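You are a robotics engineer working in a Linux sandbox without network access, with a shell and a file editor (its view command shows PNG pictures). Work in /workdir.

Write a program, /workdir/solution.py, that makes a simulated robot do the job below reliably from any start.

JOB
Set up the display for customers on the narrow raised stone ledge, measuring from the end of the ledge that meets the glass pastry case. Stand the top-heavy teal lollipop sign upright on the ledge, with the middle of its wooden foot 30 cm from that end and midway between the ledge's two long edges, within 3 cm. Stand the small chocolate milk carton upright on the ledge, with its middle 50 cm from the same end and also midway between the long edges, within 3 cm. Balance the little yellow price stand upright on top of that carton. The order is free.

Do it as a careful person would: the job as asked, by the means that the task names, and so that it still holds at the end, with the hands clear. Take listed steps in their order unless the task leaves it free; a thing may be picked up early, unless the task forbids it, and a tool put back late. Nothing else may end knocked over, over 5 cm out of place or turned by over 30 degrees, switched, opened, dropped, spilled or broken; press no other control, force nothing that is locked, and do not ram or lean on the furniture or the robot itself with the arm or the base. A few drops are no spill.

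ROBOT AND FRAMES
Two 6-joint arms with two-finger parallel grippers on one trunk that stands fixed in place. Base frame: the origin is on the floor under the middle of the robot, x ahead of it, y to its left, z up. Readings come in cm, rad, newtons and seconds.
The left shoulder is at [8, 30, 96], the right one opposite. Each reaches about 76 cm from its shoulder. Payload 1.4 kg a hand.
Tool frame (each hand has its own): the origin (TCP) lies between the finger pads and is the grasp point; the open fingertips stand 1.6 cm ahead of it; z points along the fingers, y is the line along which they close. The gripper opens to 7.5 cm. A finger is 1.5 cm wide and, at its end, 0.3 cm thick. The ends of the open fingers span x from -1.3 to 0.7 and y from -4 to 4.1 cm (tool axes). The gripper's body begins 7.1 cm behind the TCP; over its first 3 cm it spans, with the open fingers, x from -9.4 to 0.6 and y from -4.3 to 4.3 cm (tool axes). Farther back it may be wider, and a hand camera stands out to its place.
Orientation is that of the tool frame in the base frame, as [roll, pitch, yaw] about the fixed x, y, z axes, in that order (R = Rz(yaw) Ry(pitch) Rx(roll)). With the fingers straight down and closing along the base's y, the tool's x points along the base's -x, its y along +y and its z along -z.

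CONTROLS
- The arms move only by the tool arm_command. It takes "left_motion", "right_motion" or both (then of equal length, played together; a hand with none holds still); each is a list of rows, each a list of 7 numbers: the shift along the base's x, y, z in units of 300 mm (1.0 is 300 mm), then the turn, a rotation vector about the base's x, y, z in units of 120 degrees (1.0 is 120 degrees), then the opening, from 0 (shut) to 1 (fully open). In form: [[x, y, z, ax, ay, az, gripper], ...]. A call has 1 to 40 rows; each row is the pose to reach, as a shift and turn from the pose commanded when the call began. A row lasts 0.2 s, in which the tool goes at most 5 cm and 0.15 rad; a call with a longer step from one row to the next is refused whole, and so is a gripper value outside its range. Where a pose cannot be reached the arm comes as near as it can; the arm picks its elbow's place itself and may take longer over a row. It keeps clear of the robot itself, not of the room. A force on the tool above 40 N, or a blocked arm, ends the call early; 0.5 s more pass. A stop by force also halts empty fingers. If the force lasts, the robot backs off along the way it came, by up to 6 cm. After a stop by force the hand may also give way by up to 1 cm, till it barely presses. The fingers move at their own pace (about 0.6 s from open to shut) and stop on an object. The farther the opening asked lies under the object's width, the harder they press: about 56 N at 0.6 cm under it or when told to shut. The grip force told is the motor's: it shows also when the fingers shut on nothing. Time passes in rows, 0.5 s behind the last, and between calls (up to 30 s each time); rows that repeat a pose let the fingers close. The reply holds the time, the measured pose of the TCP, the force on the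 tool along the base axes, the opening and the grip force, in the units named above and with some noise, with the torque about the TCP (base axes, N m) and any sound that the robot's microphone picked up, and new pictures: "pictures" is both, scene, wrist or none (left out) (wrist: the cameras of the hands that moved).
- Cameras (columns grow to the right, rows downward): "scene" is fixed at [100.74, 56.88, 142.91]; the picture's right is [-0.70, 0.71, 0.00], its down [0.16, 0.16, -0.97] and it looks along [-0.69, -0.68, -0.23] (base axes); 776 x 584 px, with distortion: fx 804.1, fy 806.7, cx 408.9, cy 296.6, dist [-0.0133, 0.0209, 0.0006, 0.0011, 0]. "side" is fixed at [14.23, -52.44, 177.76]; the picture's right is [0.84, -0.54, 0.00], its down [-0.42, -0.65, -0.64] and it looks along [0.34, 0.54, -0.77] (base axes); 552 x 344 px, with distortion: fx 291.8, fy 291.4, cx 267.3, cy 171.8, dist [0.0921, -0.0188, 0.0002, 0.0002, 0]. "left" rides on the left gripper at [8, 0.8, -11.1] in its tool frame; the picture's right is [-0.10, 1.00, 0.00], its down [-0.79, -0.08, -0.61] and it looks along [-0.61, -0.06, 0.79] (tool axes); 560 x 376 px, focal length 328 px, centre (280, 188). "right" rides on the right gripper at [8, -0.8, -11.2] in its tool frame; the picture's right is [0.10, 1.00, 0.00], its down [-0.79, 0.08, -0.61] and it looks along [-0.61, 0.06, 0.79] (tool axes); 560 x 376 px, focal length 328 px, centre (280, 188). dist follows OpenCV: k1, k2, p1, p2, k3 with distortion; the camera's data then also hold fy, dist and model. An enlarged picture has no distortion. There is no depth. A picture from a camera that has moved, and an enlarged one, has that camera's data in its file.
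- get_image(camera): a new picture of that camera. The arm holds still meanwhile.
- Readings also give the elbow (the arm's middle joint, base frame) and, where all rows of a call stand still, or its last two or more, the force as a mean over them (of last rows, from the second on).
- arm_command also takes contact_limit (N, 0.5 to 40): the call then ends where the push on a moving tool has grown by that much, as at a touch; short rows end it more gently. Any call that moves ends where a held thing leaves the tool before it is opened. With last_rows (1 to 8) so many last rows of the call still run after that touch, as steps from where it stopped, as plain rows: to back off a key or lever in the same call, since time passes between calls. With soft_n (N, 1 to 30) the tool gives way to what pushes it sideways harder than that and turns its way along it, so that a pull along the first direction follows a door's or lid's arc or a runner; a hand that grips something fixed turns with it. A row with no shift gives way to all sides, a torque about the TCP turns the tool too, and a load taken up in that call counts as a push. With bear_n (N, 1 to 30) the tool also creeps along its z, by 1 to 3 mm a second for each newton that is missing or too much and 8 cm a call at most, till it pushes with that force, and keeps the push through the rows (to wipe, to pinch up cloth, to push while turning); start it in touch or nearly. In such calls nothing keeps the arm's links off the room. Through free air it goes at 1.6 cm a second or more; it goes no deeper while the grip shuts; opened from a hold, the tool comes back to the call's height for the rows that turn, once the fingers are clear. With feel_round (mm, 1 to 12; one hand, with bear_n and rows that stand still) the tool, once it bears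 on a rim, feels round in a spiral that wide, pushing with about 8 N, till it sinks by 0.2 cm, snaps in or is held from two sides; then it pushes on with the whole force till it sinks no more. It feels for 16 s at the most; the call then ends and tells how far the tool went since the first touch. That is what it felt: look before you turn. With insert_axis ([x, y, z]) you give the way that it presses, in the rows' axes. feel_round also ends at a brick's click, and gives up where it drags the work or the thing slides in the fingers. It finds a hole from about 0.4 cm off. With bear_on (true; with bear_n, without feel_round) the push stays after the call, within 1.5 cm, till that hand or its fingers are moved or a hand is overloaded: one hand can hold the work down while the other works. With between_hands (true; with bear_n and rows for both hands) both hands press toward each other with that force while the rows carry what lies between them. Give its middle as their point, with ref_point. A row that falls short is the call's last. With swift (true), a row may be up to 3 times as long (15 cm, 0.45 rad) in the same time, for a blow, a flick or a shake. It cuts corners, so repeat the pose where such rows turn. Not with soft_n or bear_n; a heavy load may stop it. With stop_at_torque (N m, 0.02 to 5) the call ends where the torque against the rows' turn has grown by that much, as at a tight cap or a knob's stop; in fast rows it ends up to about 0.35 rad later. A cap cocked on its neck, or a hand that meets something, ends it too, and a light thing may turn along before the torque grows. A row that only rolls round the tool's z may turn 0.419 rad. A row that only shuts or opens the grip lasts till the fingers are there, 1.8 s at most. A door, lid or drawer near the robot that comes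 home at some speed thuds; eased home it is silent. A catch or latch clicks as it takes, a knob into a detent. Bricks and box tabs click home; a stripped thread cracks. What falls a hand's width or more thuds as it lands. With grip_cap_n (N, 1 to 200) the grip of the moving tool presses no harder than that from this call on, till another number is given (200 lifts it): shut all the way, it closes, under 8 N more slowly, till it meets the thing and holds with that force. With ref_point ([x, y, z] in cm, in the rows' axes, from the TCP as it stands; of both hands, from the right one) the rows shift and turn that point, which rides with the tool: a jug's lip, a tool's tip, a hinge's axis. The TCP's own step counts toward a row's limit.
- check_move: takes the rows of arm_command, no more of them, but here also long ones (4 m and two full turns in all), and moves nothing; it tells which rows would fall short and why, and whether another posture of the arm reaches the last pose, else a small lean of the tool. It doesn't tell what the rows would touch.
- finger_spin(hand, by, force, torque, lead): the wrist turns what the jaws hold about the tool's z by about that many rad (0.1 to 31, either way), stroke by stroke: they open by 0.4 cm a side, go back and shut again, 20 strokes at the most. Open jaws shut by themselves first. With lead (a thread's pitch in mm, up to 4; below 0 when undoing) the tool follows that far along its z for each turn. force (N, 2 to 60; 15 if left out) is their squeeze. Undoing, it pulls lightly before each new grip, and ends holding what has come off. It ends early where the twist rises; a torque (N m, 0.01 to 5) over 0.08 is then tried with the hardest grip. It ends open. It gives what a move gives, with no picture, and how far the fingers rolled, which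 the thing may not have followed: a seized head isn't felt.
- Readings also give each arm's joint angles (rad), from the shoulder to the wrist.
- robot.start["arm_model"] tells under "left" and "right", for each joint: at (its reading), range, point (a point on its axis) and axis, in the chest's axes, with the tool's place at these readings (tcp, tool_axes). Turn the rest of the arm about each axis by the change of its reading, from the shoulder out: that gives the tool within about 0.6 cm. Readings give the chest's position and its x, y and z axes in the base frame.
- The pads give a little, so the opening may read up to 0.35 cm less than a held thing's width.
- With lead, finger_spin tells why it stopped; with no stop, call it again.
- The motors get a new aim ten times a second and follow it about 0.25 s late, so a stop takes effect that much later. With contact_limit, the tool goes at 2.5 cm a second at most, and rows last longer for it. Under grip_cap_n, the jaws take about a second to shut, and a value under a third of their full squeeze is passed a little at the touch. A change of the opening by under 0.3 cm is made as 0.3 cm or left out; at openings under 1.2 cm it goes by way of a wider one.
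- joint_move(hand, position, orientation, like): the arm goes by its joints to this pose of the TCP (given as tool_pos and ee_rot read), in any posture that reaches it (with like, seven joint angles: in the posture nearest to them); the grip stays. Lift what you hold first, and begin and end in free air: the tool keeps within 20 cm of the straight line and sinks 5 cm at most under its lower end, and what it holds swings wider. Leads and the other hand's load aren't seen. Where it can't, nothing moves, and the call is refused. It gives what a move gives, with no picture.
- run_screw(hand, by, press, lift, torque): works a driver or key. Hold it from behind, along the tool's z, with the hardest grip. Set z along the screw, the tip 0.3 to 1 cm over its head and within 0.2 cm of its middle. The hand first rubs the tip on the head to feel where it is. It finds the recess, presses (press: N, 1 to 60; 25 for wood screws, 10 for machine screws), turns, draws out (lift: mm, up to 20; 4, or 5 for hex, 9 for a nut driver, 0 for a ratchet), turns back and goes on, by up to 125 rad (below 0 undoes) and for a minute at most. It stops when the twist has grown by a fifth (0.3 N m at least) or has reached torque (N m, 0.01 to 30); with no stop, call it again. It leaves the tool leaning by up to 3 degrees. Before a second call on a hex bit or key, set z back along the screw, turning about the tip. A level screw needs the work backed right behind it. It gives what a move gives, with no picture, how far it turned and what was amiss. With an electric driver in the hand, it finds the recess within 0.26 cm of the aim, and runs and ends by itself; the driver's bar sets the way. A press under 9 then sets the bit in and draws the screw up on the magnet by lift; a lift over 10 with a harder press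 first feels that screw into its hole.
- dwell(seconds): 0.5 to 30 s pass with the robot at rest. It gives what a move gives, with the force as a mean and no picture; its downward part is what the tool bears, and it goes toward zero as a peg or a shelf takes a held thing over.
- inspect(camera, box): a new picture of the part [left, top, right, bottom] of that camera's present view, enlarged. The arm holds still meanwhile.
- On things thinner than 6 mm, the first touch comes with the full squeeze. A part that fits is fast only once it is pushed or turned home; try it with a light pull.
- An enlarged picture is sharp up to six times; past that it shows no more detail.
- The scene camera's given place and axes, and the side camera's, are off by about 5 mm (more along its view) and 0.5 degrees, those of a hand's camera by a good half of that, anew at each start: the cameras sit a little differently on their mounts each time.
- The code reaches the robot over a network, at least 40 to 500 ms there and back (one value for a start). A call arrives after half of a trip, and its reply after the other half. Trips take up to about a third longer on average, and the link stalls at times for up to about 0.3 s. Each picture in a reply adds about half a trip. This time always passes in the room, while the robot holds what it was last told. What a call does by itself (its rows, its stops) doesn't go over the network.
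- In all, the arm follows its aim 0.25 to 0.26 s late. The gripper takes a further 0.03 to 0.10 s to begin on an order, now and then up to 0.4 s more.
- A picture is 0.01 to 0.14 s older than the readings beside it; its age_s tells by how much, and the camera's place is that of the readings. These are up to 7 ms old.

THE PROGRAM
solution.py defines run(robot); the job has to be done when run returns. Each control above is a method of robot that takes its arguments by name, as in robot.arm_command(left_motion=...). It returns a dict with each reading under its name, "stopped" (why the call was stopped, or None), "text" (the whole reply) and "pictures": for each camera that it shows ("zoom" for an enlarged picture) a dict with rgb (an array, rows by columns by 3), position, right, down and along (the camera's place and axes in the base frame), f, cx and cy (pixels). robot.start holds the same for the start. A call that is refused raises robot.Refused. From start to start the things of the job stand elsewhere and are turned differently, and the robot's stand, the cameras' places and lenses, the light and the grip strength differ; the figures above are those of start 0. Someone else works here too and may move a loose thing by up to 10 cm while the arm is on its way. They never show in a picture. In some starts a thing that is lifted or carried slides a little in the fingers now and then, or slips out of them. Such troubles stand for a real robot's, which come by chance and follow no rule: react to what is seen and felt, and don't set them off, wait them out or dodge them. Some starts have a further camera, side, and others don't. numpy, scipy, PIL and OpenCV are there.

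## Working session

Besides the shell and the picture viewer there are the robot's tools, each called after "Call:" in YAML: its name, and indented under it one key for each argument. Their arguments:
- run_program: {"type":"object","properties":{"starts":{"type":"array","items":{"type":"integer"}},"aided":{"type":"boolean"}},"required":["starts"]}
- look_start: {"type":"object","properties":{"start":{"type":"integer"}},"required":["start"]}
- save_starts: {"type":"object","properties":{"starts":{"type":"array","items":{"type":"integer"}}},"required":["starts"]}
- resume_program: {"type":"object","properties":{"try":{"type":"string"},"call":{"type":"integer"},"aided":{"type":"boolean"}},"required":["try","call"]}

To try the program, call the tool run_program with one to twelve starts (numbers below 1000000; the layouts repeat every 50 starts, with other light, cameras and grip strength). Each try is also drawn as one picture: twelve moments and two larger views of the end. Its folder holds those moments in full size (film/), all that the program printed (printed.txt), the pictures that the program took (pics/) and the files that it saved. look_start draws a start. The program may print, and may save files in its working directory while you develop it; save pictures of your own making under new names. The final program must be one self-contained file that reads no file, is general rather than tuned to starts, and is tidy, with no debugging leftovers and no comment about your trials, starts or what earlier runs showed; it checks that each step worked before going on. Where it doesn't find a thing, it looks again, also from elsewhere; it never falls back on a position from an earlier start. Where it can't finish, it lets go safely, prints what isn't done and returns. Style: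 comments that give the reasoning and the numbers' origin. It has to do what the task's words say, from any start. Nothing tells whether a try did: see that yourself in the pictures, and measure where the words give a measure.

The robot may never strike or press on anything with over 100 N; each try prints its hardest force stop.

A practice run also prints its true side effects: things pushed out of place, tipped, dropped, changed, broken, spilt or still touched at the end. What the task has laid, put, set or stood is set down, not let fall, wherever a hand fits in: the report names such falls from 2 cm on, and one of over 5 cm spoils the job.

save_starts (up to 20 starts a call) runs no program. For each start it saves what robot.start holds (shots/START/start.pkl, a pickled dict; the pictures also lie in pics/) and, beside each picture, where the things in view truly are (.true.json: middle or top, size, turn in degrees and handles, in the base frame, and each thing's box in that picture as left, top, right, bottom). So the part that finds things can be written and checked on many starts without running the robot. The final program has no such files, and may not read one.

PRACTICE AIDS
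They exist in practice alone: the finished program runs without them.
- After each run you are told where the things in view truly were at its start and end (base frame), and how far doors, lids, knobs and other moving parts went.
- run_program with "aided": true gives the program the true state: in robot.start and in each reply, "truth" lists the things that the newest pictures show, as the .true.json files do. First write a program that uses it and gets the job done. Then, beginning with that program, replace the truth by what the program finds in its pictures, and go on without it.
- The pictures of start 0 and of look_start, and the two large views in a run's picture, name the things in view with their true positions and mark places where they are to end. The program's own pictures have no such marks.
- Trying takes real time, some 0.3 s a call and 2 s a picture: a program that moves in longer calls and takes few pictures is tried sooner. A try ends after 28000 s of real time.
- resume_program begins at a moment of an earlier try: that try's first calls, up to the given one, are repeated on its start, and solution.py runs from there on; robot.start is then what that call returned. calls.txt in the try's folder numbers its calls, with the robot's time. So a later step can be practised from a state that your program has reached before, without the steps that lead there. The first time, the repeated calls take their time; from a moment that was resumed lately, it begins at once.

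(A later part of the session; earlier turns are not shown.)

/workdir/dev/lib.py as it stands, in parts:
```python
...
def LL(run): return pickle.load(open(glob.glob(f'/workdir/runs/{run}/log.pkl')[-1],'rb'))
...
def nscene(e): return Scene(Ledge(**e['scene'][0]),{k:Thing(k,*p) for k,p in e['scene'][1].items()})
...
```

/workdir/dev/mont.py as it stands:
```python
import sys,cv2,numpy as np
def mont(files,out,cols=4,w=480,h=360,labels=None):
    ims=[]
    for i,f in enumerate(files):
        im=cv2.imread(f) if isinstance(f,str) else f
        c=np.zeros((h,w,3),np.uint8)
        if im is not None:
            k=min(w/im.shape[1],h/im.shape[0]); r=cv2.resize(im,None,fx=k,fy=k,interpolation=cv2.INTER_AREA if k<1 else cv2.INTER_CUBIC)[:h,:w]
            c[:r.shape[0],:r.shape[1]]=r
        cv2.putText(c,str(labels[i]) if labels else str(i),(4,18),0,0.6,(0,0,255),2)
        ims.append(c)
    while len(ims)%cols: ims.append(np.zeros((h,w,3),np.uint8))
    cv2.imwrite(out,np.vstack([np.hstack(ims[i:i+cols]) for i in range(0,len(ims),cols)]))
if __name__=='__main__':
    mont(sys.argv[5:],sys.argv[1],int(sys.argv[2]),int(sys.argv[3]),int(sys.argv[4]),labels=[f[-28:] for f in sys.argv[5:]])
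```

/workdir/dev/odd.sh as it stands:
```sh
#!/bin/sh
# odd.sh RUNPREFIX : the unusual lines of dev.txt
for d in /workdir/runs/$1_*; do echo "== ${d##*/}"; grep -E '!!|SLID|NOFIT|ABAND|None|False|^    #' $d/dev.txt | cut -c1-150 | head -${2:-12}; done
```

Call:
run_program:
  starts: [114,116,150,151,152,153,154,155,156,157,158,159]
  aided: true

```text
start 114: the program ran to its end; ended at 291 s after 171 calls; force stops 0; side effects: none; picture: runs/016_start114/film.png
truly, at the start (base frame, cm): lollipop sign middle [53.2, -14.2, 116.9], turned -90.0 degrees; customers' ledge top [51.2, 31.2, 104.5], turned -90.0 degrees; chocolate milk carton middle [51.9, 22.8, 108.7], turned 37.0 degrees; price stand middle [52.3, 1.2, 106.1], turned -59.0 degrees; sandwich press plug middle [57.3, 38.0, 97.5], turned 90.0 degrees; sandwich press cord middle [62.2, 43.9, 91.0]; tumbler middle [65.0, 16.0, 94.6], turned -90.0 degrees; espresso cup middle [70.5, 26.0, 92.8], turned 10.0 degrees; sugar pourer middle [63.5, -6.5, 96.7], turned -90.0 degrees
truly, at the end (base frame, cm): lollipop sign middle [50.9, -34.3, 117.0], turned -90.0 degrees; customers' ledge top [51.2, 31.2, 104.5], turned -90.0 degrees; chocolate milk carton middle [51.2, -14.6, 108.7], turned -41.0 degrees; price stand middle [51.6, -14.2, 114.6], turned -30.0 degrees; sandwich press plug middle [57.3, 38.0, 97.5], turned 90.0 degrees
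The sign, the carton and the price stand are in place.

start 116: the program ran to its end; ended at 434 s after 254 calls; force stops 0; side effects: none; picture: runs/016_start116/film.png
truly, at the start (base frame, cm): lollipop sign middle [55.5, -9.8, 116.9], turned -90.0 degrees; customers' ledge top [56.2, 36.2, 104.5], turned -90.0 degrees; chocolate milk carton middle [57.3, 20.5, 108.7], turned 131.0 degrees; price stand middle [54.1, 0.8, 106.1], turned 153.0 degrees; tumbler middle [70.0, 21.0, 94.6], turned -90.0 degrees; steel milk jug middle [70.5, 9.5, 95.5], turned 0.0 degrees; espresso cup middle [75.5, 31.0, 92.8], turned 10.0 degrees
truly, at the end (base frame, cm): lollipop sign middle [56.5, -28.9, 117.0], turned -90.0 degrees; customers' ledge top [56.2, 36.2, 104.5], turned -90.0 degrees; chocolate milk carton middle [56.3, -10.3, 108.7], turned 140.0 degrees; price stand middle [53.7, -18.1, 106.1], turned 170.0 degrees
Stopped, since too many attempts failed. Not done: carton, stand.

start 150: the program ran to its end; ended at 325 s after 174 calls; force stops 0; side effects: none; picture: runs/016_start150/film.png
truly, at the start (base frame, cm): lollipop sign middle [50.0, -18.2, 116.9], turned -90.0 degrees; customers' ledge top [51.2, 36.2, 104.5], turned -90.0 degrees; chocolate milk carton middle [51.3, 14.8, 108.7], turned 113.0 degrees; price stand middle [51.1, 0.5, 106.1], turned 92.0 degrees; tumbler middle [65.0, 21.0, 94.6], turned -90.0 degrees; espresso cup middle [70.5, 31.0, 92.8], turned 10.0 degrees; steel milk jug middle [65.5, 9.5, 95.5], turned 0.0 degrees
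truly, at the end (base frame, cm): lollipop sign middle [51.1, -29.2, 117.0], turned -90.0 degrees; customers' ledge top [51.2, 36.2, 104.5], turned -90.0 degrees; chocolate milk carton middle [51.1, -9.4, 108.7], turned 140.0 degrees; price stand middle [52.0, -8.5, 114.6], turned -21.0 degrees
The sign, the carton and the price stand are in place.

start 151: the program ran to its end; ended at 242 s after 136 calls; force stops 0; side effects: none; picture: runs/016_start151/film.png
truly, at the start (base frame, cm): lollipop sign middle [60.9, -0.3, 116.9], turned -90.0 degrees; chocolate milk carton middle [55.9, 22.6, 108.7], turned 8.0 degrees; price stand middle [58.8, 17.2, 106.1], turned 21.0 degrees; steel milk jug middle [70.5, 19.5, 95.5], turned 0.0 degrees; sugar pourer middle [68.5, 8.5, 96.7], turned -90.0 degrees
truly, at the end (base frame, cm): lollipop sign middle [56.1, -17.8, 117.0], turned -90.0 degrees; chocolate milk carton middle [56.9, 1.8, 108.7], turned -1.0 degrees; price stand middle [56.9, 2.5, 114.6], turned 0.0 degrees
The sign, the carton and the price stand are in place.

start 152: the program ran to its end; ended at 262 s after 173 calls; force stops 0; side effects: none; picture: runs/016_start152/film.png
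truly, at the start (base frame, cm): lollipop sign middle [50.1, -20.0, 116.9], turned -90.0 degrees; customers' ledge top [51.2, 36.2, 104.5], turned -90.0 degrees; chocolate milk carton middle [47.0, 18.7, 108.7], turned 38.0 degrees; price stand middle [50.2, -0.2, 106.1], turned 179.0 degrees; tumbler middle [65.0, 21.0, 94.6], turned -90.0 degrees; espresso cup middle [70.5, 31.0, 92.8], turned 10.0 degrees; steel milk jug middle [65.5, 9.5, 95.5], turned 0.0 degrees
truly, at the end (base frame, cm): lollipop sign middle [51.3, -28.7, 117.0], turned -89.0 degrees; customers' ledge top [51.2, 36.2, 104.5], turned -90.0 degrees; chocolate milk carton middle [51.0, -8.3, 108.7], turned 30.0 degrees; price stand middle [51.1, -8.5, 114.6], turned -160.0 degrees
The sign, the carton and the price stand are in place.

start 153: the program ran to its end; ended at 343 s after 209 calls; force stops 0; side effects: none; picture: runs/016_start153/film.png
truly, at the start (base frame, cm): lollipop sign middle [48.4, -9.9, 116.9], turned -90.0 degrees; customers' ledge top [46.2, 41.2, 104.5], turned -90.0 degrees; chocolate milk carton middle [43.7, 10.0, 108.7], turned -127.0 degrees; price stand middle [45.5, 2.6, 106.1], turned -175.0 degrees; tumbler middle [60.0, 26.0, 94.6], turned -90.0 degrees; steel milk jug middle [60.5, 14.5, 95.5], turned 0.0 degrees; espresso cup middle [65.5, 36.0, 92.8], turned 10.0 degrees; sugar pourer middle [58.5, 3.5, 96.7], turned -90.0 degrees
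truly, at the end (base frame, cm): lollipop sign middle [46.0, -23.6, 116.9], turned -90.0 degrees; customers' ledge top [46.2, 41.2, 104.5], turned -90.0 degrees; chocolate milk carton middle [46.6, -2.9, 108.7], turned -170.0 degrees; price stand middle [46.8, -3.3, 114.6], turned -170.0 degrees; tumbler middle [60.0, 26.0, 94.6], turned -90.0 degrees; steel milk jug middle [60.5, 14.5, 95.5], turned 0.0 degrees; espresso cup middle [65.5, 36.0, 92.8], turned 10.0 degrees
The sign, the carton and the price stand are in place.

start 154: the program ran to its end; ended at 239 s after 150 calls; force stops 0; side effects: none; picture: runs/016_start154/film.png
truly, at the start (base frame, cm): lollipop sign middle [50.8, -17.0, 116.9], turned -90.0 degrees; customers' ledge top [51.2, 36.2, 104.5], turned -90.0 degrees; chocolate milk carton middle [52.6, 24.8, 108.7], turned -126.0 degrees; price stand middle [51.0, 3.9, 106.1], turned -158.0 degrees; tumbler middle [65.0, 21.0, 94.6], turned -90.0 degrees; espresso cup middle [70.5, 31.0, 92.8], turned 10.0 degrees; steel milk jug middle [65.5, 9.5, 95.5], turned 0.0 degrees
truly, at the end (base frame, cm): lollipop sign middle [51.3, -28.4, 116.9], turned -90.0 degrees; customers' ledge top [51.2, 36.2, 104.5], turned -90.0 degrees; chocolate milk carton middle [50.5, -9.5, 108.7], turned -123.0 degrees; price stand middle [50.9, -17.9, 106.1], turned -170.0 degrees
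Stopped, since there is no safe grip for the next step. Not done: stand.

start 155: the program ran to its end; ended at 353 s after 215 calls; force stops 0; side effects: none; picture: runs/016_start155/film.png
truly, at the start (base frame, cm): lollipop sign middle [53.9, -11.6, 116.9], turned -90.0 degrees; customers' ledge top [51.2, 41.2, 104.5], turned -90.0 degrees; chocolate milk carton middle [52.9, 29.0, 108.7], turned 136.0 degrees; price stand middle [53.4, 7.5, 106.1], turned 104.0 degrees; tumbler middle [65.0, 26.0, 94.6], turned -90.0 degrees; steel milk jug middle [65.5, 14.5, 95.5], turned 0.0 degrees; sandwich press cord middle [62.2, 53.9, 91.0]; espresso cup middle [70.5, 36.0, 92.8], turned 10.0 degrees
truly, at the end (base frame, cm): lollipop sign middle [50.9, -23.5, 117.0], turned -90.0 degrees; customers' ledge top [51.2, 41.2, 104.5], turned -90.0 degrees; chocolate milk carton middle [50.7, -4.0, 108.7], turned 138.0 degrees; price stand middle [50.4, -4.3, 114.6], turned 170.0 degrees
The sign, the carton and the price stand are in place.

start 156: the program ran to its end; ended at 245 s after 174 calls; force stops 0; side effects: none; picture: runs/016_start156/film.png
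truly, at the start (base frame, cm): lollipop sign middle [49.4, -14.3, 116.9], turned -90.0 degrees; customers' ledge top [51.2, 36.2, 104.5], turned -90.0 degrees; chocolate milk carton middle [49.7, 28.8, 108.7], turned 73.0 degrees; price stand middle [51.2, 14.1, 106.1], turned 3.0 degrees; tumbler middle [65.0, 21.0, 94.6], turned -90.0 degrees; espresso cup middle [70.5, 31.0, 92.8], turned 10.0 degrees; steel milk jug middle [65.5, 9.5, 95.5], turned 0.0 degrees
truly, at the end (base frame, cm): lollipop sign middle [51.2, -28.2, 117.0], turned -90.0 degrees; customers' ledge top [51.2, 36.2, 104.5], turned -90.0 degrees; chocolate milk carton middle [51.6, -9.4, 108.7], turned 69.0 degrees; price stand middle [51.4, -8.7, 114.6], turned 0.0 degrees
The sign, the carton and the price stand are in place.

start 157: the program ran to its end; ended at 339 s after 178 calls; force stops 0; side effects: none; picture: runs/016_start157/film.png
truly, at the start (base frame, cm): lollipop sign middle [51.7, -4.8, 116.9], turned -90.0 degrees; customers' ledge top [51.2, 46.2, 104.5], turned -90.0 degrees; chocolate milk carton middle [52.1, 25.6, 108.7], turned 126.0 degrees; price stand middle [53.9, 10.0, 106.1], turned -69.0 degrees; tumbler middle [65.0, 31.0, 94.6], turned -90.0 degrees; steel milk jug middle [65.5, 19.5, 95.5], turned 0.0 degrees; sugar pourer middle [63.5, 8.5, 96.7], turned -90.0 degrees; espresso cup middle [70.5, 41.0, 92.8], turned 10.0 degrees
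truly, at the end (base frame, cm): lollipop sign middle [51.0, -18.3, 117.0], turned -90.0 degrees; customers' ledge top [51.2, 46.2, 104.5], turned -90.0 degrees; chocolate milk carton middle [51.3, 1.2, 108.7], turned 130.0 degrees; price stand middle [51.9, 1.6, 114.6], turned -41.0 degrees
The sign, the carton and the price stand are in place.

start 158: the program ran to its end; ended at 257 s after 165 calls; force stops 0; side effects: none; picture: runs/016_start158/film.png
truly, at the start (base frame, cm): lollipop sign middle [56.7, -17.5, 116.9], turned -90.0 degrees; customers' ledge top [56.2, 36.2, 104.5], turned -90.0 degrees; chocolate milk carton middle [55.4, 26.3, 108.7], turned -170.0 degrees; price stand middle [55.4, -0.6, 106.1], turned 139.0 degrees; tumbler middle [70.0, 21.0, 94.6], turned -90.0 degrees; steel milk jug middle [70.5, 9.5, 95.5], turned 0.0 degrees; espresso cup middle [75.5, 31.0, 92.8], turned 10.0 degrees
truly, at the end (base frame, cm): lollipop sign middle [55.9, -28.7, 117.0], turned -90.0 degrees; customers' ledge top [56.2, 36.2, 104.5], turned -90.0 degrees; chocolate milk carton middle [56.2, -9.8, 108.7], turned -180.0 degrees; price stand middle [56.3, -10.2, 114.6], turned 180.0 degrees
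The sign, the carton and the price stand are in place.

start 159: the program ran to its end; ended at 323 s after 171 calls; force stops 0; side effects: none; picture: runs/016_start159/film.png
truly, at the start (base frame, cm): lollipop sign middle [49.3, -1.0, 116.9], turned -90.0 degrees; customers' ledge top [51.2, 46.2, 104.5], turned -90.0 degrees; chocolate milk carton middle [53.2, 20.3, 108.7], turned 177.0 degrees; price stand middle [50.1, 11.8, 106.1], turned 149.0 degrees; tumbler middle [65.0, 31.0, 94.6], turned -90.0 degrees; steel milk jug middle [65.5, 19.5, 95.5], turned 0.0 degrees; sugar pourer middle [63.5, 8.5, 96.7], turned -90.0 degrees
truly, at the end (base frame, cm): lollipop sign middle [51.1, -19.0, 117.0], turned -90.0 degrees; customers' ledge top [51.2, 46.2, 104.5], turned -90.0 degrees; chocolate milk carton middle [51.4, 1.0, 108.7], turned -180.0 degrees; price stand middle [51.8, 0.7, 114.6], turned -180.0 degrees
The sign, the carton and the price stand are in place.
```

```bash
cd /workdir/runs; /workdir/dev/odd.sh 016 8 | grep -B1 -v '^==' | grep -v '^--'; echo; tail -n +19 016_start116/dev.txt | grep -v -E 'grip|pre#' | cut -c1-110 | head -50; echo; tail -n 9 016_start154/dev.txt | cut -c1-110
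```

```text
== 016_start116
  APPROACH ABANDONED
  APPROACH ABANDONED
  APPROACH ABANDONED
  APPROACH ABANDONED
  APPROACH ABANDONED
  APPROACH ABANDONED
  APPROACH ABANDONED
  APPROACH ABANDONED
== 016_start154
  APPROACH ABANDONED
  APPROACH ABANDONED
    #27 stand look: stand (2.2,-0.2,1.2) (3.1,0.9,1.2)-0
    #29 carton look: carton (-2.6,-1.9,-0.8) (0.8,-0.5,-0.7)2
== 016_start155
    #39 stand look: stand (-2.6,-1.6,0.4) (-1.6,-1.3,0.4)7
    #40 stand look: stand (2.4,1.5,-0.4) (0.8,0.2,-0.0)1
== 016_start158
    #33 stand look: stand (-1.9,-1.7,0.6) (-1.8,-1.5,0.6)5
== 016_start159
    #5 stand look: stand (2.4,0.7,0.1) (0.6,0.3,0.1)0

  look#17-18 st r (0.1,-0.0,0.0)0 off (0.7,0.0,-0.2)  [53.7,-18.1,106.1] y170 t0
  look#19-20 st l (0.0,1.3,0.0)0 off (1.0,0.0,-0.4)  [53.7,-18.1,106.1] y170 t0
  look#21-21 ca l (-0.0,1.0,0.0)0 off (1.2,0.0,-0.2)  [57.3,20.5,108.7] y131 t0
carton l c2.6 w4.0 az-41>-40 dip24 up2.5 t156
  held#23 w4.01 [54.5,21.2,111.7] y140 t3 (-0.4,0.4,-0.2)0  fit (0.1,0.4,0.1)-1 t3 
  held#24 w4.01 [53.3,-9.5,111.5] y139 t4 (-0.1,0.8,-0.3)-0  fit (0.4,0.7,0.0)-1 t4 
  down 1.34 0.65 -0.04 -0.05 -0.11 -0.11 True 4.01
  look#25-25 ca l (-0.0,0.8,0.0)0 off (1.0,0.0,-0.1)  [56.3,-10.3,108.7] y140 t0
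  look#26-26 ca r (-0.1,-0.5,0.0)2 off (0.7,0.0,-0.2)  [56.3,-10.3,108.7] y140 t0
  look#27-28 st r (0.1,0.0,0.0)1 off (0.6,0.0,-0.4)  [53.7,-18.1,106.1] y170 t0
  look#29-30 st l (0.2,1.5,0.0)0 off (1.2,0.0,-0.4)  [53.7,-18.1,106.1] y170 t0
  look#31-31 ca l (0.4,0.7,0.0)0 off (1.2,0.0,-0.1) noedge [56.3,-10.3,108.7] y140 t0
stand r c0.8 w0.2 az-10>-10 dip14 up11.0 t218
  APPROACH ABANDONED
  look#33-33 si r (0.2,-0.8,-0.0)-0 off (0.7,0.0,-0.2)  [56.5,-28.9,117.0] y-90 t0
  look#34-34 ca r (-0.1,-0.6,0.0)2 off (0.6,0.0,-0.3)  [56.3,-10.3,108.7] y140 t0
  look#35-36 st r (0.1,-0.0,0.0)0 off (0.7,0.0,-0.3)  [53.7,-18.1,106.1] y170 t0
  look#37-38 st l (0.1,1.4,0.0)0 off (1.1,0.0,-0.3)  [53.7,-18.1,106.1] y170 t0
  look#39-39 ca l (0.4,0.7,0.0)0 off (1.1,0.0,-0.2) noedge [56.3,-10.3,108.7] y140 t0
stand r c0.8 w0.2 az-10>-10 dip14 up11.0 t249
  APPROACH ABANDONED
  look#41-41 ca r (-0.0,-0.7,0.0)2 off (0.6,0.0,-0.2)  [56.3,-10.3,108.7] y140 t0
  look#42-43 st r (0.0,0.1,0.0)0 off (0.7,0.0,-0.2)  [53.7,-18.1,106.1] y170 t0
  look#44-45 st l (0.1,1.5,0.0)0 off (1.1,0.0,-0.3)  [53.7,-18.1,106.1] y170 t0
  look#46-46 ca l (0.4,0.7,0.0)0 off (1.1,0.0,-0.1) noedge [56.3,-10.3,108.7] y140 t0
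stand r c0.8 w0.2 az-10>-10 dip14 up11.0 t276
  APPROACH ABANDONED
  look#48-48 ca r (-0.1,-0.7,0.0)2 off (0.6,0.0,-0.3)  [56.3,-10.3,108.7] y140 t0
  look#49-50 st r (0.1,0.0,0.0)0 off (0.7,0.0,-0.2)  [53.7,-18.1,106.1] y170 t0
  look#51-52 st l (0.1,1.5,0.0)0 off (1.0,0.0,-0.3)  [53.7,-18.1,106.1] y170 t0
  look#53-53 ca l (0.3,0.7,0.0)0 off (1.0,0.0,-0.1) noedge [56.3,-10.3,108.7] y140 t0
stand r c0.8 w0.2 az-10>-10 dip14 up11.0 t302
  APPROACH ABANDONED
  look#55-55 ca r (-0.1,-0.8,0.0)1 off (0.6,0.0,-0.2)  [56.3,-10.3,108.7] y140 t0
  look#56-57 st r (0.1,0.1,0.0)1 off (0.7,0.0,-0.3)  [53.7,-18.1,106.1] y170 t0
  look#58-59 st l (0.1,1.4,0.0)0 off (1.1,0.0,-0.2)  [53.7,-18.1,106.1] y170 t0
  look#60-60 ca l (0.4,0.7,0.0)0 off (1.1,0.0,-0.1) noedge [56.3,-10.3,108.7] y140 t0
stand r c0.8 w0.2 az-10>-10 dip14 up11.0 t329
  APPROACH ABANDONED
  look#62-62 ca r (-0.1,-0.7,0.0)2 off (0.6,0.0,-0.3)  [56.3,-10.3,108.7] y140 t0
  look#63-64 st r (0.1,0.1,0.0)0 off (0.7,0.0,-0.3)  [53.7,-18.1,106.1] y170 t0
  look#65-66 st l (0.1,1.4,0.0)0 off (1.2,0.0,-0.3)  [53.7,-18.1,106.1] y170 t0
  look#67-67 ca l (0.4,0.7,0.0)1 off (1.2,0.0,-0.2) noedge [56.3,-10.3,108.7] y140 t0
stand r c0.8 w0.2 az-10>-20 dip14 up11.0 t356
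  APPROACH ABANDONED
  look#69-69 ca r (-0.1,-0.8,0.0)2 off (0.6,0.0,-0.2)  [56.3,-10.3,108.7] y140 t0
  look#70-71 st r (0.1,-0.0,0.0)0 off (0.7,0.0,-0.3)  [53.7,-18.1,106.1] y170 t0
  look#72-73 st l (0.2,1.4,0.0)0 off (1.1,0.0,-0.3)  [53.7,-18.1,106.1] y170 t0
  look#74-74 ca l (0.1,0.7,0.0)0 off (0.7,0.0,-0.2)  [56.3,-10.3,108.7] y140 t0
stand r c0.8 w0.2 az-10>-10 dip14 up11.0 t382

  look#29-29 ca l (1.9,-0.5,0.0)2 off (2.3,0.0,-0.1)  [52.6,24.8,108.7] y-126 t0
carton l c1.8 w6.0 az-34>-30 dip24 up2.5 t187
  pre#30 (0.3,0.5,0.9) [52.6,24.8,108.7] y-126 t0
  grip 6.05 11.5 True
  held#31 w6.05 [52.4,24.3,111.0] y-127 t1 (2.1,-0.0,0.2)3  fit (2.3,-0.2,0.4)0 t1 
  held#32 w6.05 [50.1,-8.7,110.6] y-125 t3 (2.4,0.4,0.5)4  fit (2.5,0.3,0.7)1 t3 
  down 1.06 0.62 0.62 0.54 0.58 True 6.05
  look#33-33 ca r (1.2,-0.4,0.0)-1 off (0.1,0.0,-0.4)  [50.5,-9.5,108.7] y-123 t0
clock 238.9 cpu 37
```

```bash
cd /workdir/dev; grep -v -E 'grip|down' ../runs/016_start154/dev.txt | cut -c1-105 | head -34; cat > t27.py <<'E'
from lib import *
L=LL('016_start154'); S=nscene(L[-1]); print(vars(S.ledge),{k:(t.place,np.degrees(t.yaw).round()) for k,t in S.things.items()})
E
python3 t27.py
```

```text
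survey 4 (1.3,-0.1) (1.1,0.2,0.0)-5 (-0.4,1.1,0.0)12 (1.0,0.9,0.0)9
  look#4-4 ca l (1.2,0.6,0.0)-2 off (0.9,0.0,0.1)  [52.6,24.8,108.7] y-126 t0
  look#5-6 st l (0.9,1.2,0.0)0 off (1.0,0.0,-0.2)  [51.0,3.9,106.1] y-158 t0
  look#7-7 si r (1.3,-0.5,0.0)-0 off (0.0,0.0,-0.3)  [50.8,-17.0,116.9] y-90 t0
sign r c0.1 w1.0 az-0>-0 dip11 up2.5 t40
  pre#8 (-0.6,-0.1,0.0) [50.8,-17.0,116.9] y-90 t0
  held#9 w0.9 [51.0,-17.0,119.7] y-90 t1 (1.2,-0.4,0.1)-0  fit (0.7,-0.5,0.1)1 t1 
  held#10 w0.9 [51.7,-28.4,119.0] y-91 t3 (0.9,-0.1,-0.0)0  fit (0.4,-0.2,0.0)2 t2 
  look#11-11 si r (1.3,-0.4,0.0)0 off (0.1,0.0,-0.4)  [51.3,-28.4,116.9] y-90 t0
  look#12-13 st r (1.2,0.3,0.0)0 off (0.2,0.0,-0.5)  [51.0,3.9,106.1] y-158 t0
stand* r c0.9 w0.2 az22>10 dip14 up2.5 t86
  pre#14 (2.1,-0.2,-0.0) [51.0,3.9,106.1] y-158 t0
  held#15 w0.09 [50.6,4.3,108.1] y-158 t2 (1.6,-0.2,0.6)0   
  held#16 w0.09 [51.1,-17.8,109.1] y-170 t1 (1.5,-0.1,0.5)-0   
  look#17-18 st r (1.1,0.2,0.0)0 off (0.4,0.0,-0.4)  [50.9,-17.9,106.1] y-170 t0
  look#19-20 st l (1.0,1.0,0.0)0 off (1.0,0.0,-0.9)  [50.9,-17.9,106.1] y-170 t0
  look#21-21 ca l (1.3,1.6,0.0)0 off (1.2,0.0,-0.1)  [52.6,24.8,108.7] y-126 t0
carton l c1.6 w6.0 az-36>-40 dip24 up2.5 t144
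  pre#22 (1.0,-1.3,0.2) [52.6,24.8,108.7] y-126 t0
  APPROACH ABANDONED
  look#23-24 st l (0.9,1.1,0.0)-1 off (1.2,0.0,-1.0)  [50.9,-17.9,106.1] y-170 t0
  look#25-25 ca l (3.6,-1.6,0.0)-6 off (3.4,0.0,0.3)  [52.6,24.8,108.7] y-126 t0
carton l c2.6 w4.0 az40>-30 dip24 up2.5 t164
  pre#26 (1.7,2.5,0.7) [52.6,24.8,108.7] y-126 t0
  APPROACH ABANDONED
    #27 stand look: stand (2.2,-0.2,1.2) (3.1,0.9,1.2)-0
  look#27-28 st l (1.0,0.9,0.0)-0 off (1.2,0.0,-0.9)  [50.9,-17.9,106.1] y-170 t0
    #29 carton look: carton (-2.6,-1.9,-0.8) (0.8,-0.5,-0.7)2
  look#29-29 ca l (1.9,-0.5,0.0)2 off (2.3,0.0,-0.1)  [52.6,24.8,108.7] y-126 t0
carton l c1.8 w6.0 az-34>-30 dip24 up2.5 t187
  pre#30 (0.3,0.5,0.9) [52.6,24.8,108.7] y-126 t0
  held#31 w6.05 [52.4,24.3,111.0] y-127 t1 (2.1,-0.0,0.2)3  fit (2.3,-0.2,0.4)0 t1 
  held#32 w6.05 [50.1,-8.7,110.6] y-125 t3 (2.4,0.4,0.5)4  fit (2.5,0.3,0.7)1 t3 
  look#33-33 ca r (1.2,-0.4,0.0)-1 off (0.1,0.0,-0.4)  [50.5,-9.5,108.7] y-123 t0
{'near': np.float64(45.48520081388392), 'end': np.float64(-58.86550226558974), 'top': 104.5} {'sign': (array([ 52.59, -28.82, 104.5 ]), np.float64(-90.0)), 'carton': (array([ 52.98,  -9.21, 104.5 ]), np.float64(-120.0)), 'stand': (array([ 51.94, -17.05, 104.5 ]), np.float64(-170.0))}
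```

```bash
cd /workdir/dev; wc -l src/*; cat build.sh; cat src/10_base.py
```

```text
  215 src/10_base.py
  145 src/20_see.py
  302 src/25_find.py
  282 src/30_plan.py
  147 src/40_hand.py
  276 src/50_job.py
   90 src/90_aided.py
   94 src/95_dev.py
 1551 total
#!/bin/sh
# build.sh [dev]
cd /workdir/dev/src
cat 10_base.py 20_see.py 25_find.py 30_plan.py 40_hand.py 50_job.py > /workdir/solution.py
[ "$1" = dev ] && cat 95_dev.py >> /workdir/solution.py
python3 -m py_compile /workdir/solution.py && wc -l /workdir/solution.py
from contextlib import suppress
from itertools import product

import cv2
import numpy as np
from scipy.spatial.transform import Rotation

# ----------------------------------------------------------------------------
# Measures (cm). Sizes of the things and the counter were measured on enlarged
# pictures; where anything stands is always taken from the cameras.
# ----------------------------------------------------------------------------
GOAL_FROM_END = {"sign": 30.0, "carton": 50.0}      # from the job's words
LEDGE_WIDTH, LEDGE_THICK = 14.0, 2.5
LEDGE_HEIGHT = 104.5     # over the floor
FRONT_SETBACK = 8.3      # the orange front lies so far behind the ledge's near edge
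END_OVERHANG = 0.4       # and the stone ends so far beyond the orange front
CARTON_HEIGHT = 8.5
FULL_OPENING = 7.5

# Boxes (low corner, high corner) in a thing's own frame: origin in the middle
# of its foot, x along its long side, z up.
PARTS = {
    "sign": [((-4.0, -3.2, 0.0), (4.0, 3.2, 0.6)),          # foot plate
             ((-1.8, -1.75, 0.6), (1.8, 1.75, 2.9)),        # block
             ((-0.5, -0.5, 2.9), (0.5, 0.5, 11.3)),         # round post
             ((-6.2, -0.5, 11.3), (6.2, 0.15, 24.9))],      # board, teal towards -y
    "carton": [((-3.0, -2.0, 0.0), (3.0, 2.0, CARTON_HEIGHT))],
    "stand": [((-3.4, -0.6, 0.0), (3.4, 0.6, 3.2))],
}
UP = np.array([0.0, 0.0, 1.0])


def turn(vector):
    """Rotation matrices of rotation vectors, for any leading shape."""
    vector = np.asarray(vector, float)
    matrices = Rotation.from_rotvec(vector.reshape(-1, 3)).as_matrix()
    return matrices.reshape(vector.shape[:-1] + (3, 3))


def turn_vector(matrix):
    vectors = Rotation.from_matrix(matrix.reshape(-1, 3, 3)).as_rotvec()
    return vectors.reshape(matrix.shape[:-2] + (3,))


def spin(yaw):
    return turn(np.multiply.outer(yaw, UP))


def flip(matrix):
    return np.swapaxes(matrix, -1, -2)


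def apply(matrix, vector):
    return np.einsum("...ij,...j->...i", matrix, vector)


def unit(vectors):
    return vectors / np.linalg.norm(vectors, axis=-1, keepdims=True)


def wrap(angle, period=2 * np.pi):
    return (angle + period / 2) % period - period / 2


def tool_axes(heading, dip):
    """Fingers pointing along `heading`, `dip` below level, and closing level."""
    level = np.array([[0.0, 0, 1], [0, 1, 0], [-1, 0, 0]])
    return spin(heading) @ turn(np.multiply.outer(dip, [0.0, 1, 0])) @ level


class Thing:
    """A thing's kind, the place of its foot's middle and its axes."""

    def __init__(self, kind, place, axes):
        self.kind, self.place, self.axes = kind, np.array(place, float), axes

    @property
    def yaw(self):
        return np.arctan2(self.axes[1, 0], self.axes[0, 0])

    def carried(self, first, second):
        """The thing after a tool that holds it has gone from one pose to another."""
        twist = second[1] @ first[1].T
        return Thing(self.kind, second[0] + twist @ (self.place - first[0]), twist @ self.axes)

    def boxes(self):
        """(centre, axes, half size) of each part."""
        return [(self.place + self.axes @ np.add(low, high) / 2, self.axes, np.subtract(high, low) / 2)
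                for low, high in PARTS[self.kind]]


class Ledge:
    """The ledge runs along y: x of its near edge, y of its end, z of its top."""

    def __init__(self, near, end, top):
        self.near, self.end, self.top = near, end, top

    def spot(self, from_end):
        return np.array([self.near + LEDGE_WIDTH / 2, self.end + from_end, self.top])

    def boxes(self):
        near, end, top = self.near, self.end, self.top
        spans = [((near, end, top - LEDGE_THICK), (near + LEDGE_WIDTH, end + 200, top)),
                 ((near + FRONT_SETBACK, end, 0), (near + 80, end + 200, top - 1)),    # counter and crockery
                 ((near + LEDGE_WIDTH + 4, end, 0), (near + 80, end + 200, top + 25)),  # till and machines
                 ((near - 2, end - 100, 0), (near + 80, end, top + 35))]                # pastry case
        return [(np.add(low, high) / 2, np.eye(3), np.subtract(high, low) / 2) for low, high in spans]


def all_boxes(things):
    return [box for thing in things for box in thing.boxes()]


def clearance(centres, radii, boxes):
    """Smallest gap between spheres (..., n, 3) and boxes, for each leading index."""
    gap = np.full(centres.shape[:-2], 99.0)
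    for centre, axes, half in boxes:
        beyond = np.abs((centres - centre) @ axes) - half
        distance = np.linalg.norm(np.maximum(beyond, 0), axis=-1) + np.minimum(beyond.max(-1), 0)
        gap = np.minimum(gap, (distance - radii).min(-1))
    return gap


def chain(start, end, count):
    return np.linspace(np.array(start, float), np.array(end, float), count)


def hand_spheres(opening):
    """The hand as spheres (x, y, z, radius) in the tool frame, from its data sheet and pictures."""
    rows = [chain((-1.5, 0, -11.3, 0.8), (7.5, 0, -12, 0.8), 7),        # camera rod
            chain((8.75, -0.9, -12.2, 1.85), (8.75, 0.9, -12.2, 1.85), 2),   # camera, on either side
            chain((-4.4, 0, -10, 3.2), (-4.4, 0, -17, 3.4), 3)]         # grip and roll motors
    for x in np.linspace(-8.2, -0.6, 4):                                # finger rails
        rows.append(chain((x, -3.4, -7.9, 1.6), (x, 3.4, -7.9, 1.6), 4))
    for side in (-1, 1):
        def finger(x, z, radius, out=0.0):
            return x, side * (opening / 2 + radius + out), z, radius
        rows += [chain(finger(0.4, 1.3, 0.3), finger(0.0, -5.6, 0.6), 9),       # lower edge
                 chain(finger(-1.0, 1.3, 0.3), finger(-3.6, -2.4, 0.6), 6),     # upper edge
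                 chain(finger(-3.6, -2.4, 0.6), finger(-8.7, -5.9, 0.8), 6),
                 chain(finger(-0.5, -1.5, 0.5), finger(-0.4, -5.7, 1.0, 0.9), 5),   # outer rib
                 chain(finger(-0.4, -5.9, 1.0, 0.9), finger(-8.6, -6.0, 0.9, 0.9), 6)]
    return np.vstack(rows)


class Arm:
    """Kinematics of one arm, for many postures at once."""

    JOINTS = [0, 1, 3, 4, 5, 6]     # the third of the seven readings is no joint
    # Kept from each joint's limits (rad). At the elbow, 0.4 leaves 1 cm of reach for corrections.
    RESERVE = np.array([0.1, 0.1, 0.4, 0.06, 0.15, 0.05])

    def __init__(self, model, chest):
        self.zero = np.array(model["at"])[self.JOINTS]
        self.limits = np.array(model["range"])[self.JOINTS]
        self.points = np.array(model["point"])[self.JOINTS] + chest
        self.axes = np.array(model["axis"])[self.JOINTS]
        self.axes /= np.linalg.norm(self.axes, axis=1, keepdims=True)
        self.tcp = np.array(model["tcp"]) + chest
        self.tool = Rotation.from_matrix(np.array(model["tool_axes"]).T).as_matrix()
        self.bias = np.zeros(6)     # how far each joint truly stands beyond its reading
        self.side = np.sign(self.points[0, 1])
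        self.other = np.array([10, -32 * self.side, 118]), np.eye(3), np.array([17, 7, 22])     # the other arm, parked
        self.park = np.array([24, 32 * self.side, 114.0]), tool_axes(0, np.radians(46))

    def forward(self, joints):
        """Tool place and axes, and each joint's point and axis."""
        axes, shift, points, directions = np.eye(3), np.zeros(joints.shape[:-1] + (3,)), [], []
        for i in range(6):
            point = apply(axes, self.points[i]) + shift
            axes = axes @ turn(np.multiply.outer(joints[..., i] + self.bias[i] - self.zero[i], self.axes[i]))
            shift = point - apply(axes, self.points[i])
            points.append(point)
            directions.append(apply(axes, self.axes[i]))
        return apply(axes, self.tcp) + shift, axes @ self.tool, np.stack(points, -2), np.stack(directions, -2)

    def jacobian(self, joints):
        place, axes, points, directions = self.forward(joints)
        return place, axes, flip(np.concatenate([np.cross(directions, place[..., None, :] - points), directions], -1))

    def error(self, joints):
        """Shift and turn that take the tool from where it is read to where it truly is."""
        (place, axes), (read_place, read_axes) = (self.forward(angles)[:2] for angles in (joints, joints - self.bias))
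        return place - read_place, axes @ flip(read_axes)

    def inverse(self, place, axes, reserve=1.0):
        """Elbow-up joint angles for tool poses, and whether each pose is reached."""
        place = np.asarray(place, float)
        joints = np.broadcast_to([0, 0.3, 1.2, 0.3, np.pi / 2, 0], place.shape[:-1] + (6,)).copy()
        wrist = place - apply(axes, [4.4, 0, 16.7]) - self.points[0]
        joints[..., 0] = np.arctan2(wrist[..., 1], wrist[..., 0]) * self.axes[0, 2]
        weight = np.array([1, 1, 1, 20, 20, 20.0])      # a radian counts as 20 cm
        low, high = self.limits[:, 0] + reserve * self.RESERVE, self.limits[:, 1] - reserve * self.RESERVE
        for _ in range(16):
            now, now_axes, jac = self.jacobian(joints)
            error = np.concatenate([place - now, turn_vector(axes @ flip(now_axes))], -1) * weight
            jac = jac * weight[:, None]
            step = np.linalg.solve(flip(jac) @ jac + 0.3 * np.eye(6), flip(jac) @ error[..., None])[..., 0]
            step *= np.minimum(1, 0.5 / (np.abs(step).max(-1, keepdims=True) + 1e-9))
            joints = np.clip(joints + step, low, high)
        return joints, np.linalg.norm(error, axis=-1) < 0.05

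    def slack(self, joints):
        """How far the tightest joint is from its reserve (rad)."""
        return (np.minimum(joints - self.limits[:, 0], self.limits[:, 1] - joints) - self.RESERVE).min(-1)

    def spheres(self, joints, extra):
        """Centres and radii of forearm, wrist and the tool-frame spheres `extra`."""
        place, axes, points, _ = self.forward(joints)
        elbow, pitch, motor = points[..., 2, :], points[..., 3, :], points[..., 4, :]
        wrist = place - apply(axes, [4.4, 0, 16.7])
        links = [elbow + (pitch - elbow) * share for share in np.linspace(0, 1, 6)]
        links += [(pitch + wrist) / 2, motor, wrist + 1.7 * (motor - wrist)]
        hand = place[..., None, :] + extra[:, :3] @ flip(axes)
        return np.concatenate([np.stack(links, -2), hand], -2), np.r_[np.full(len(links), 4.3), extra[:, 3]]
```

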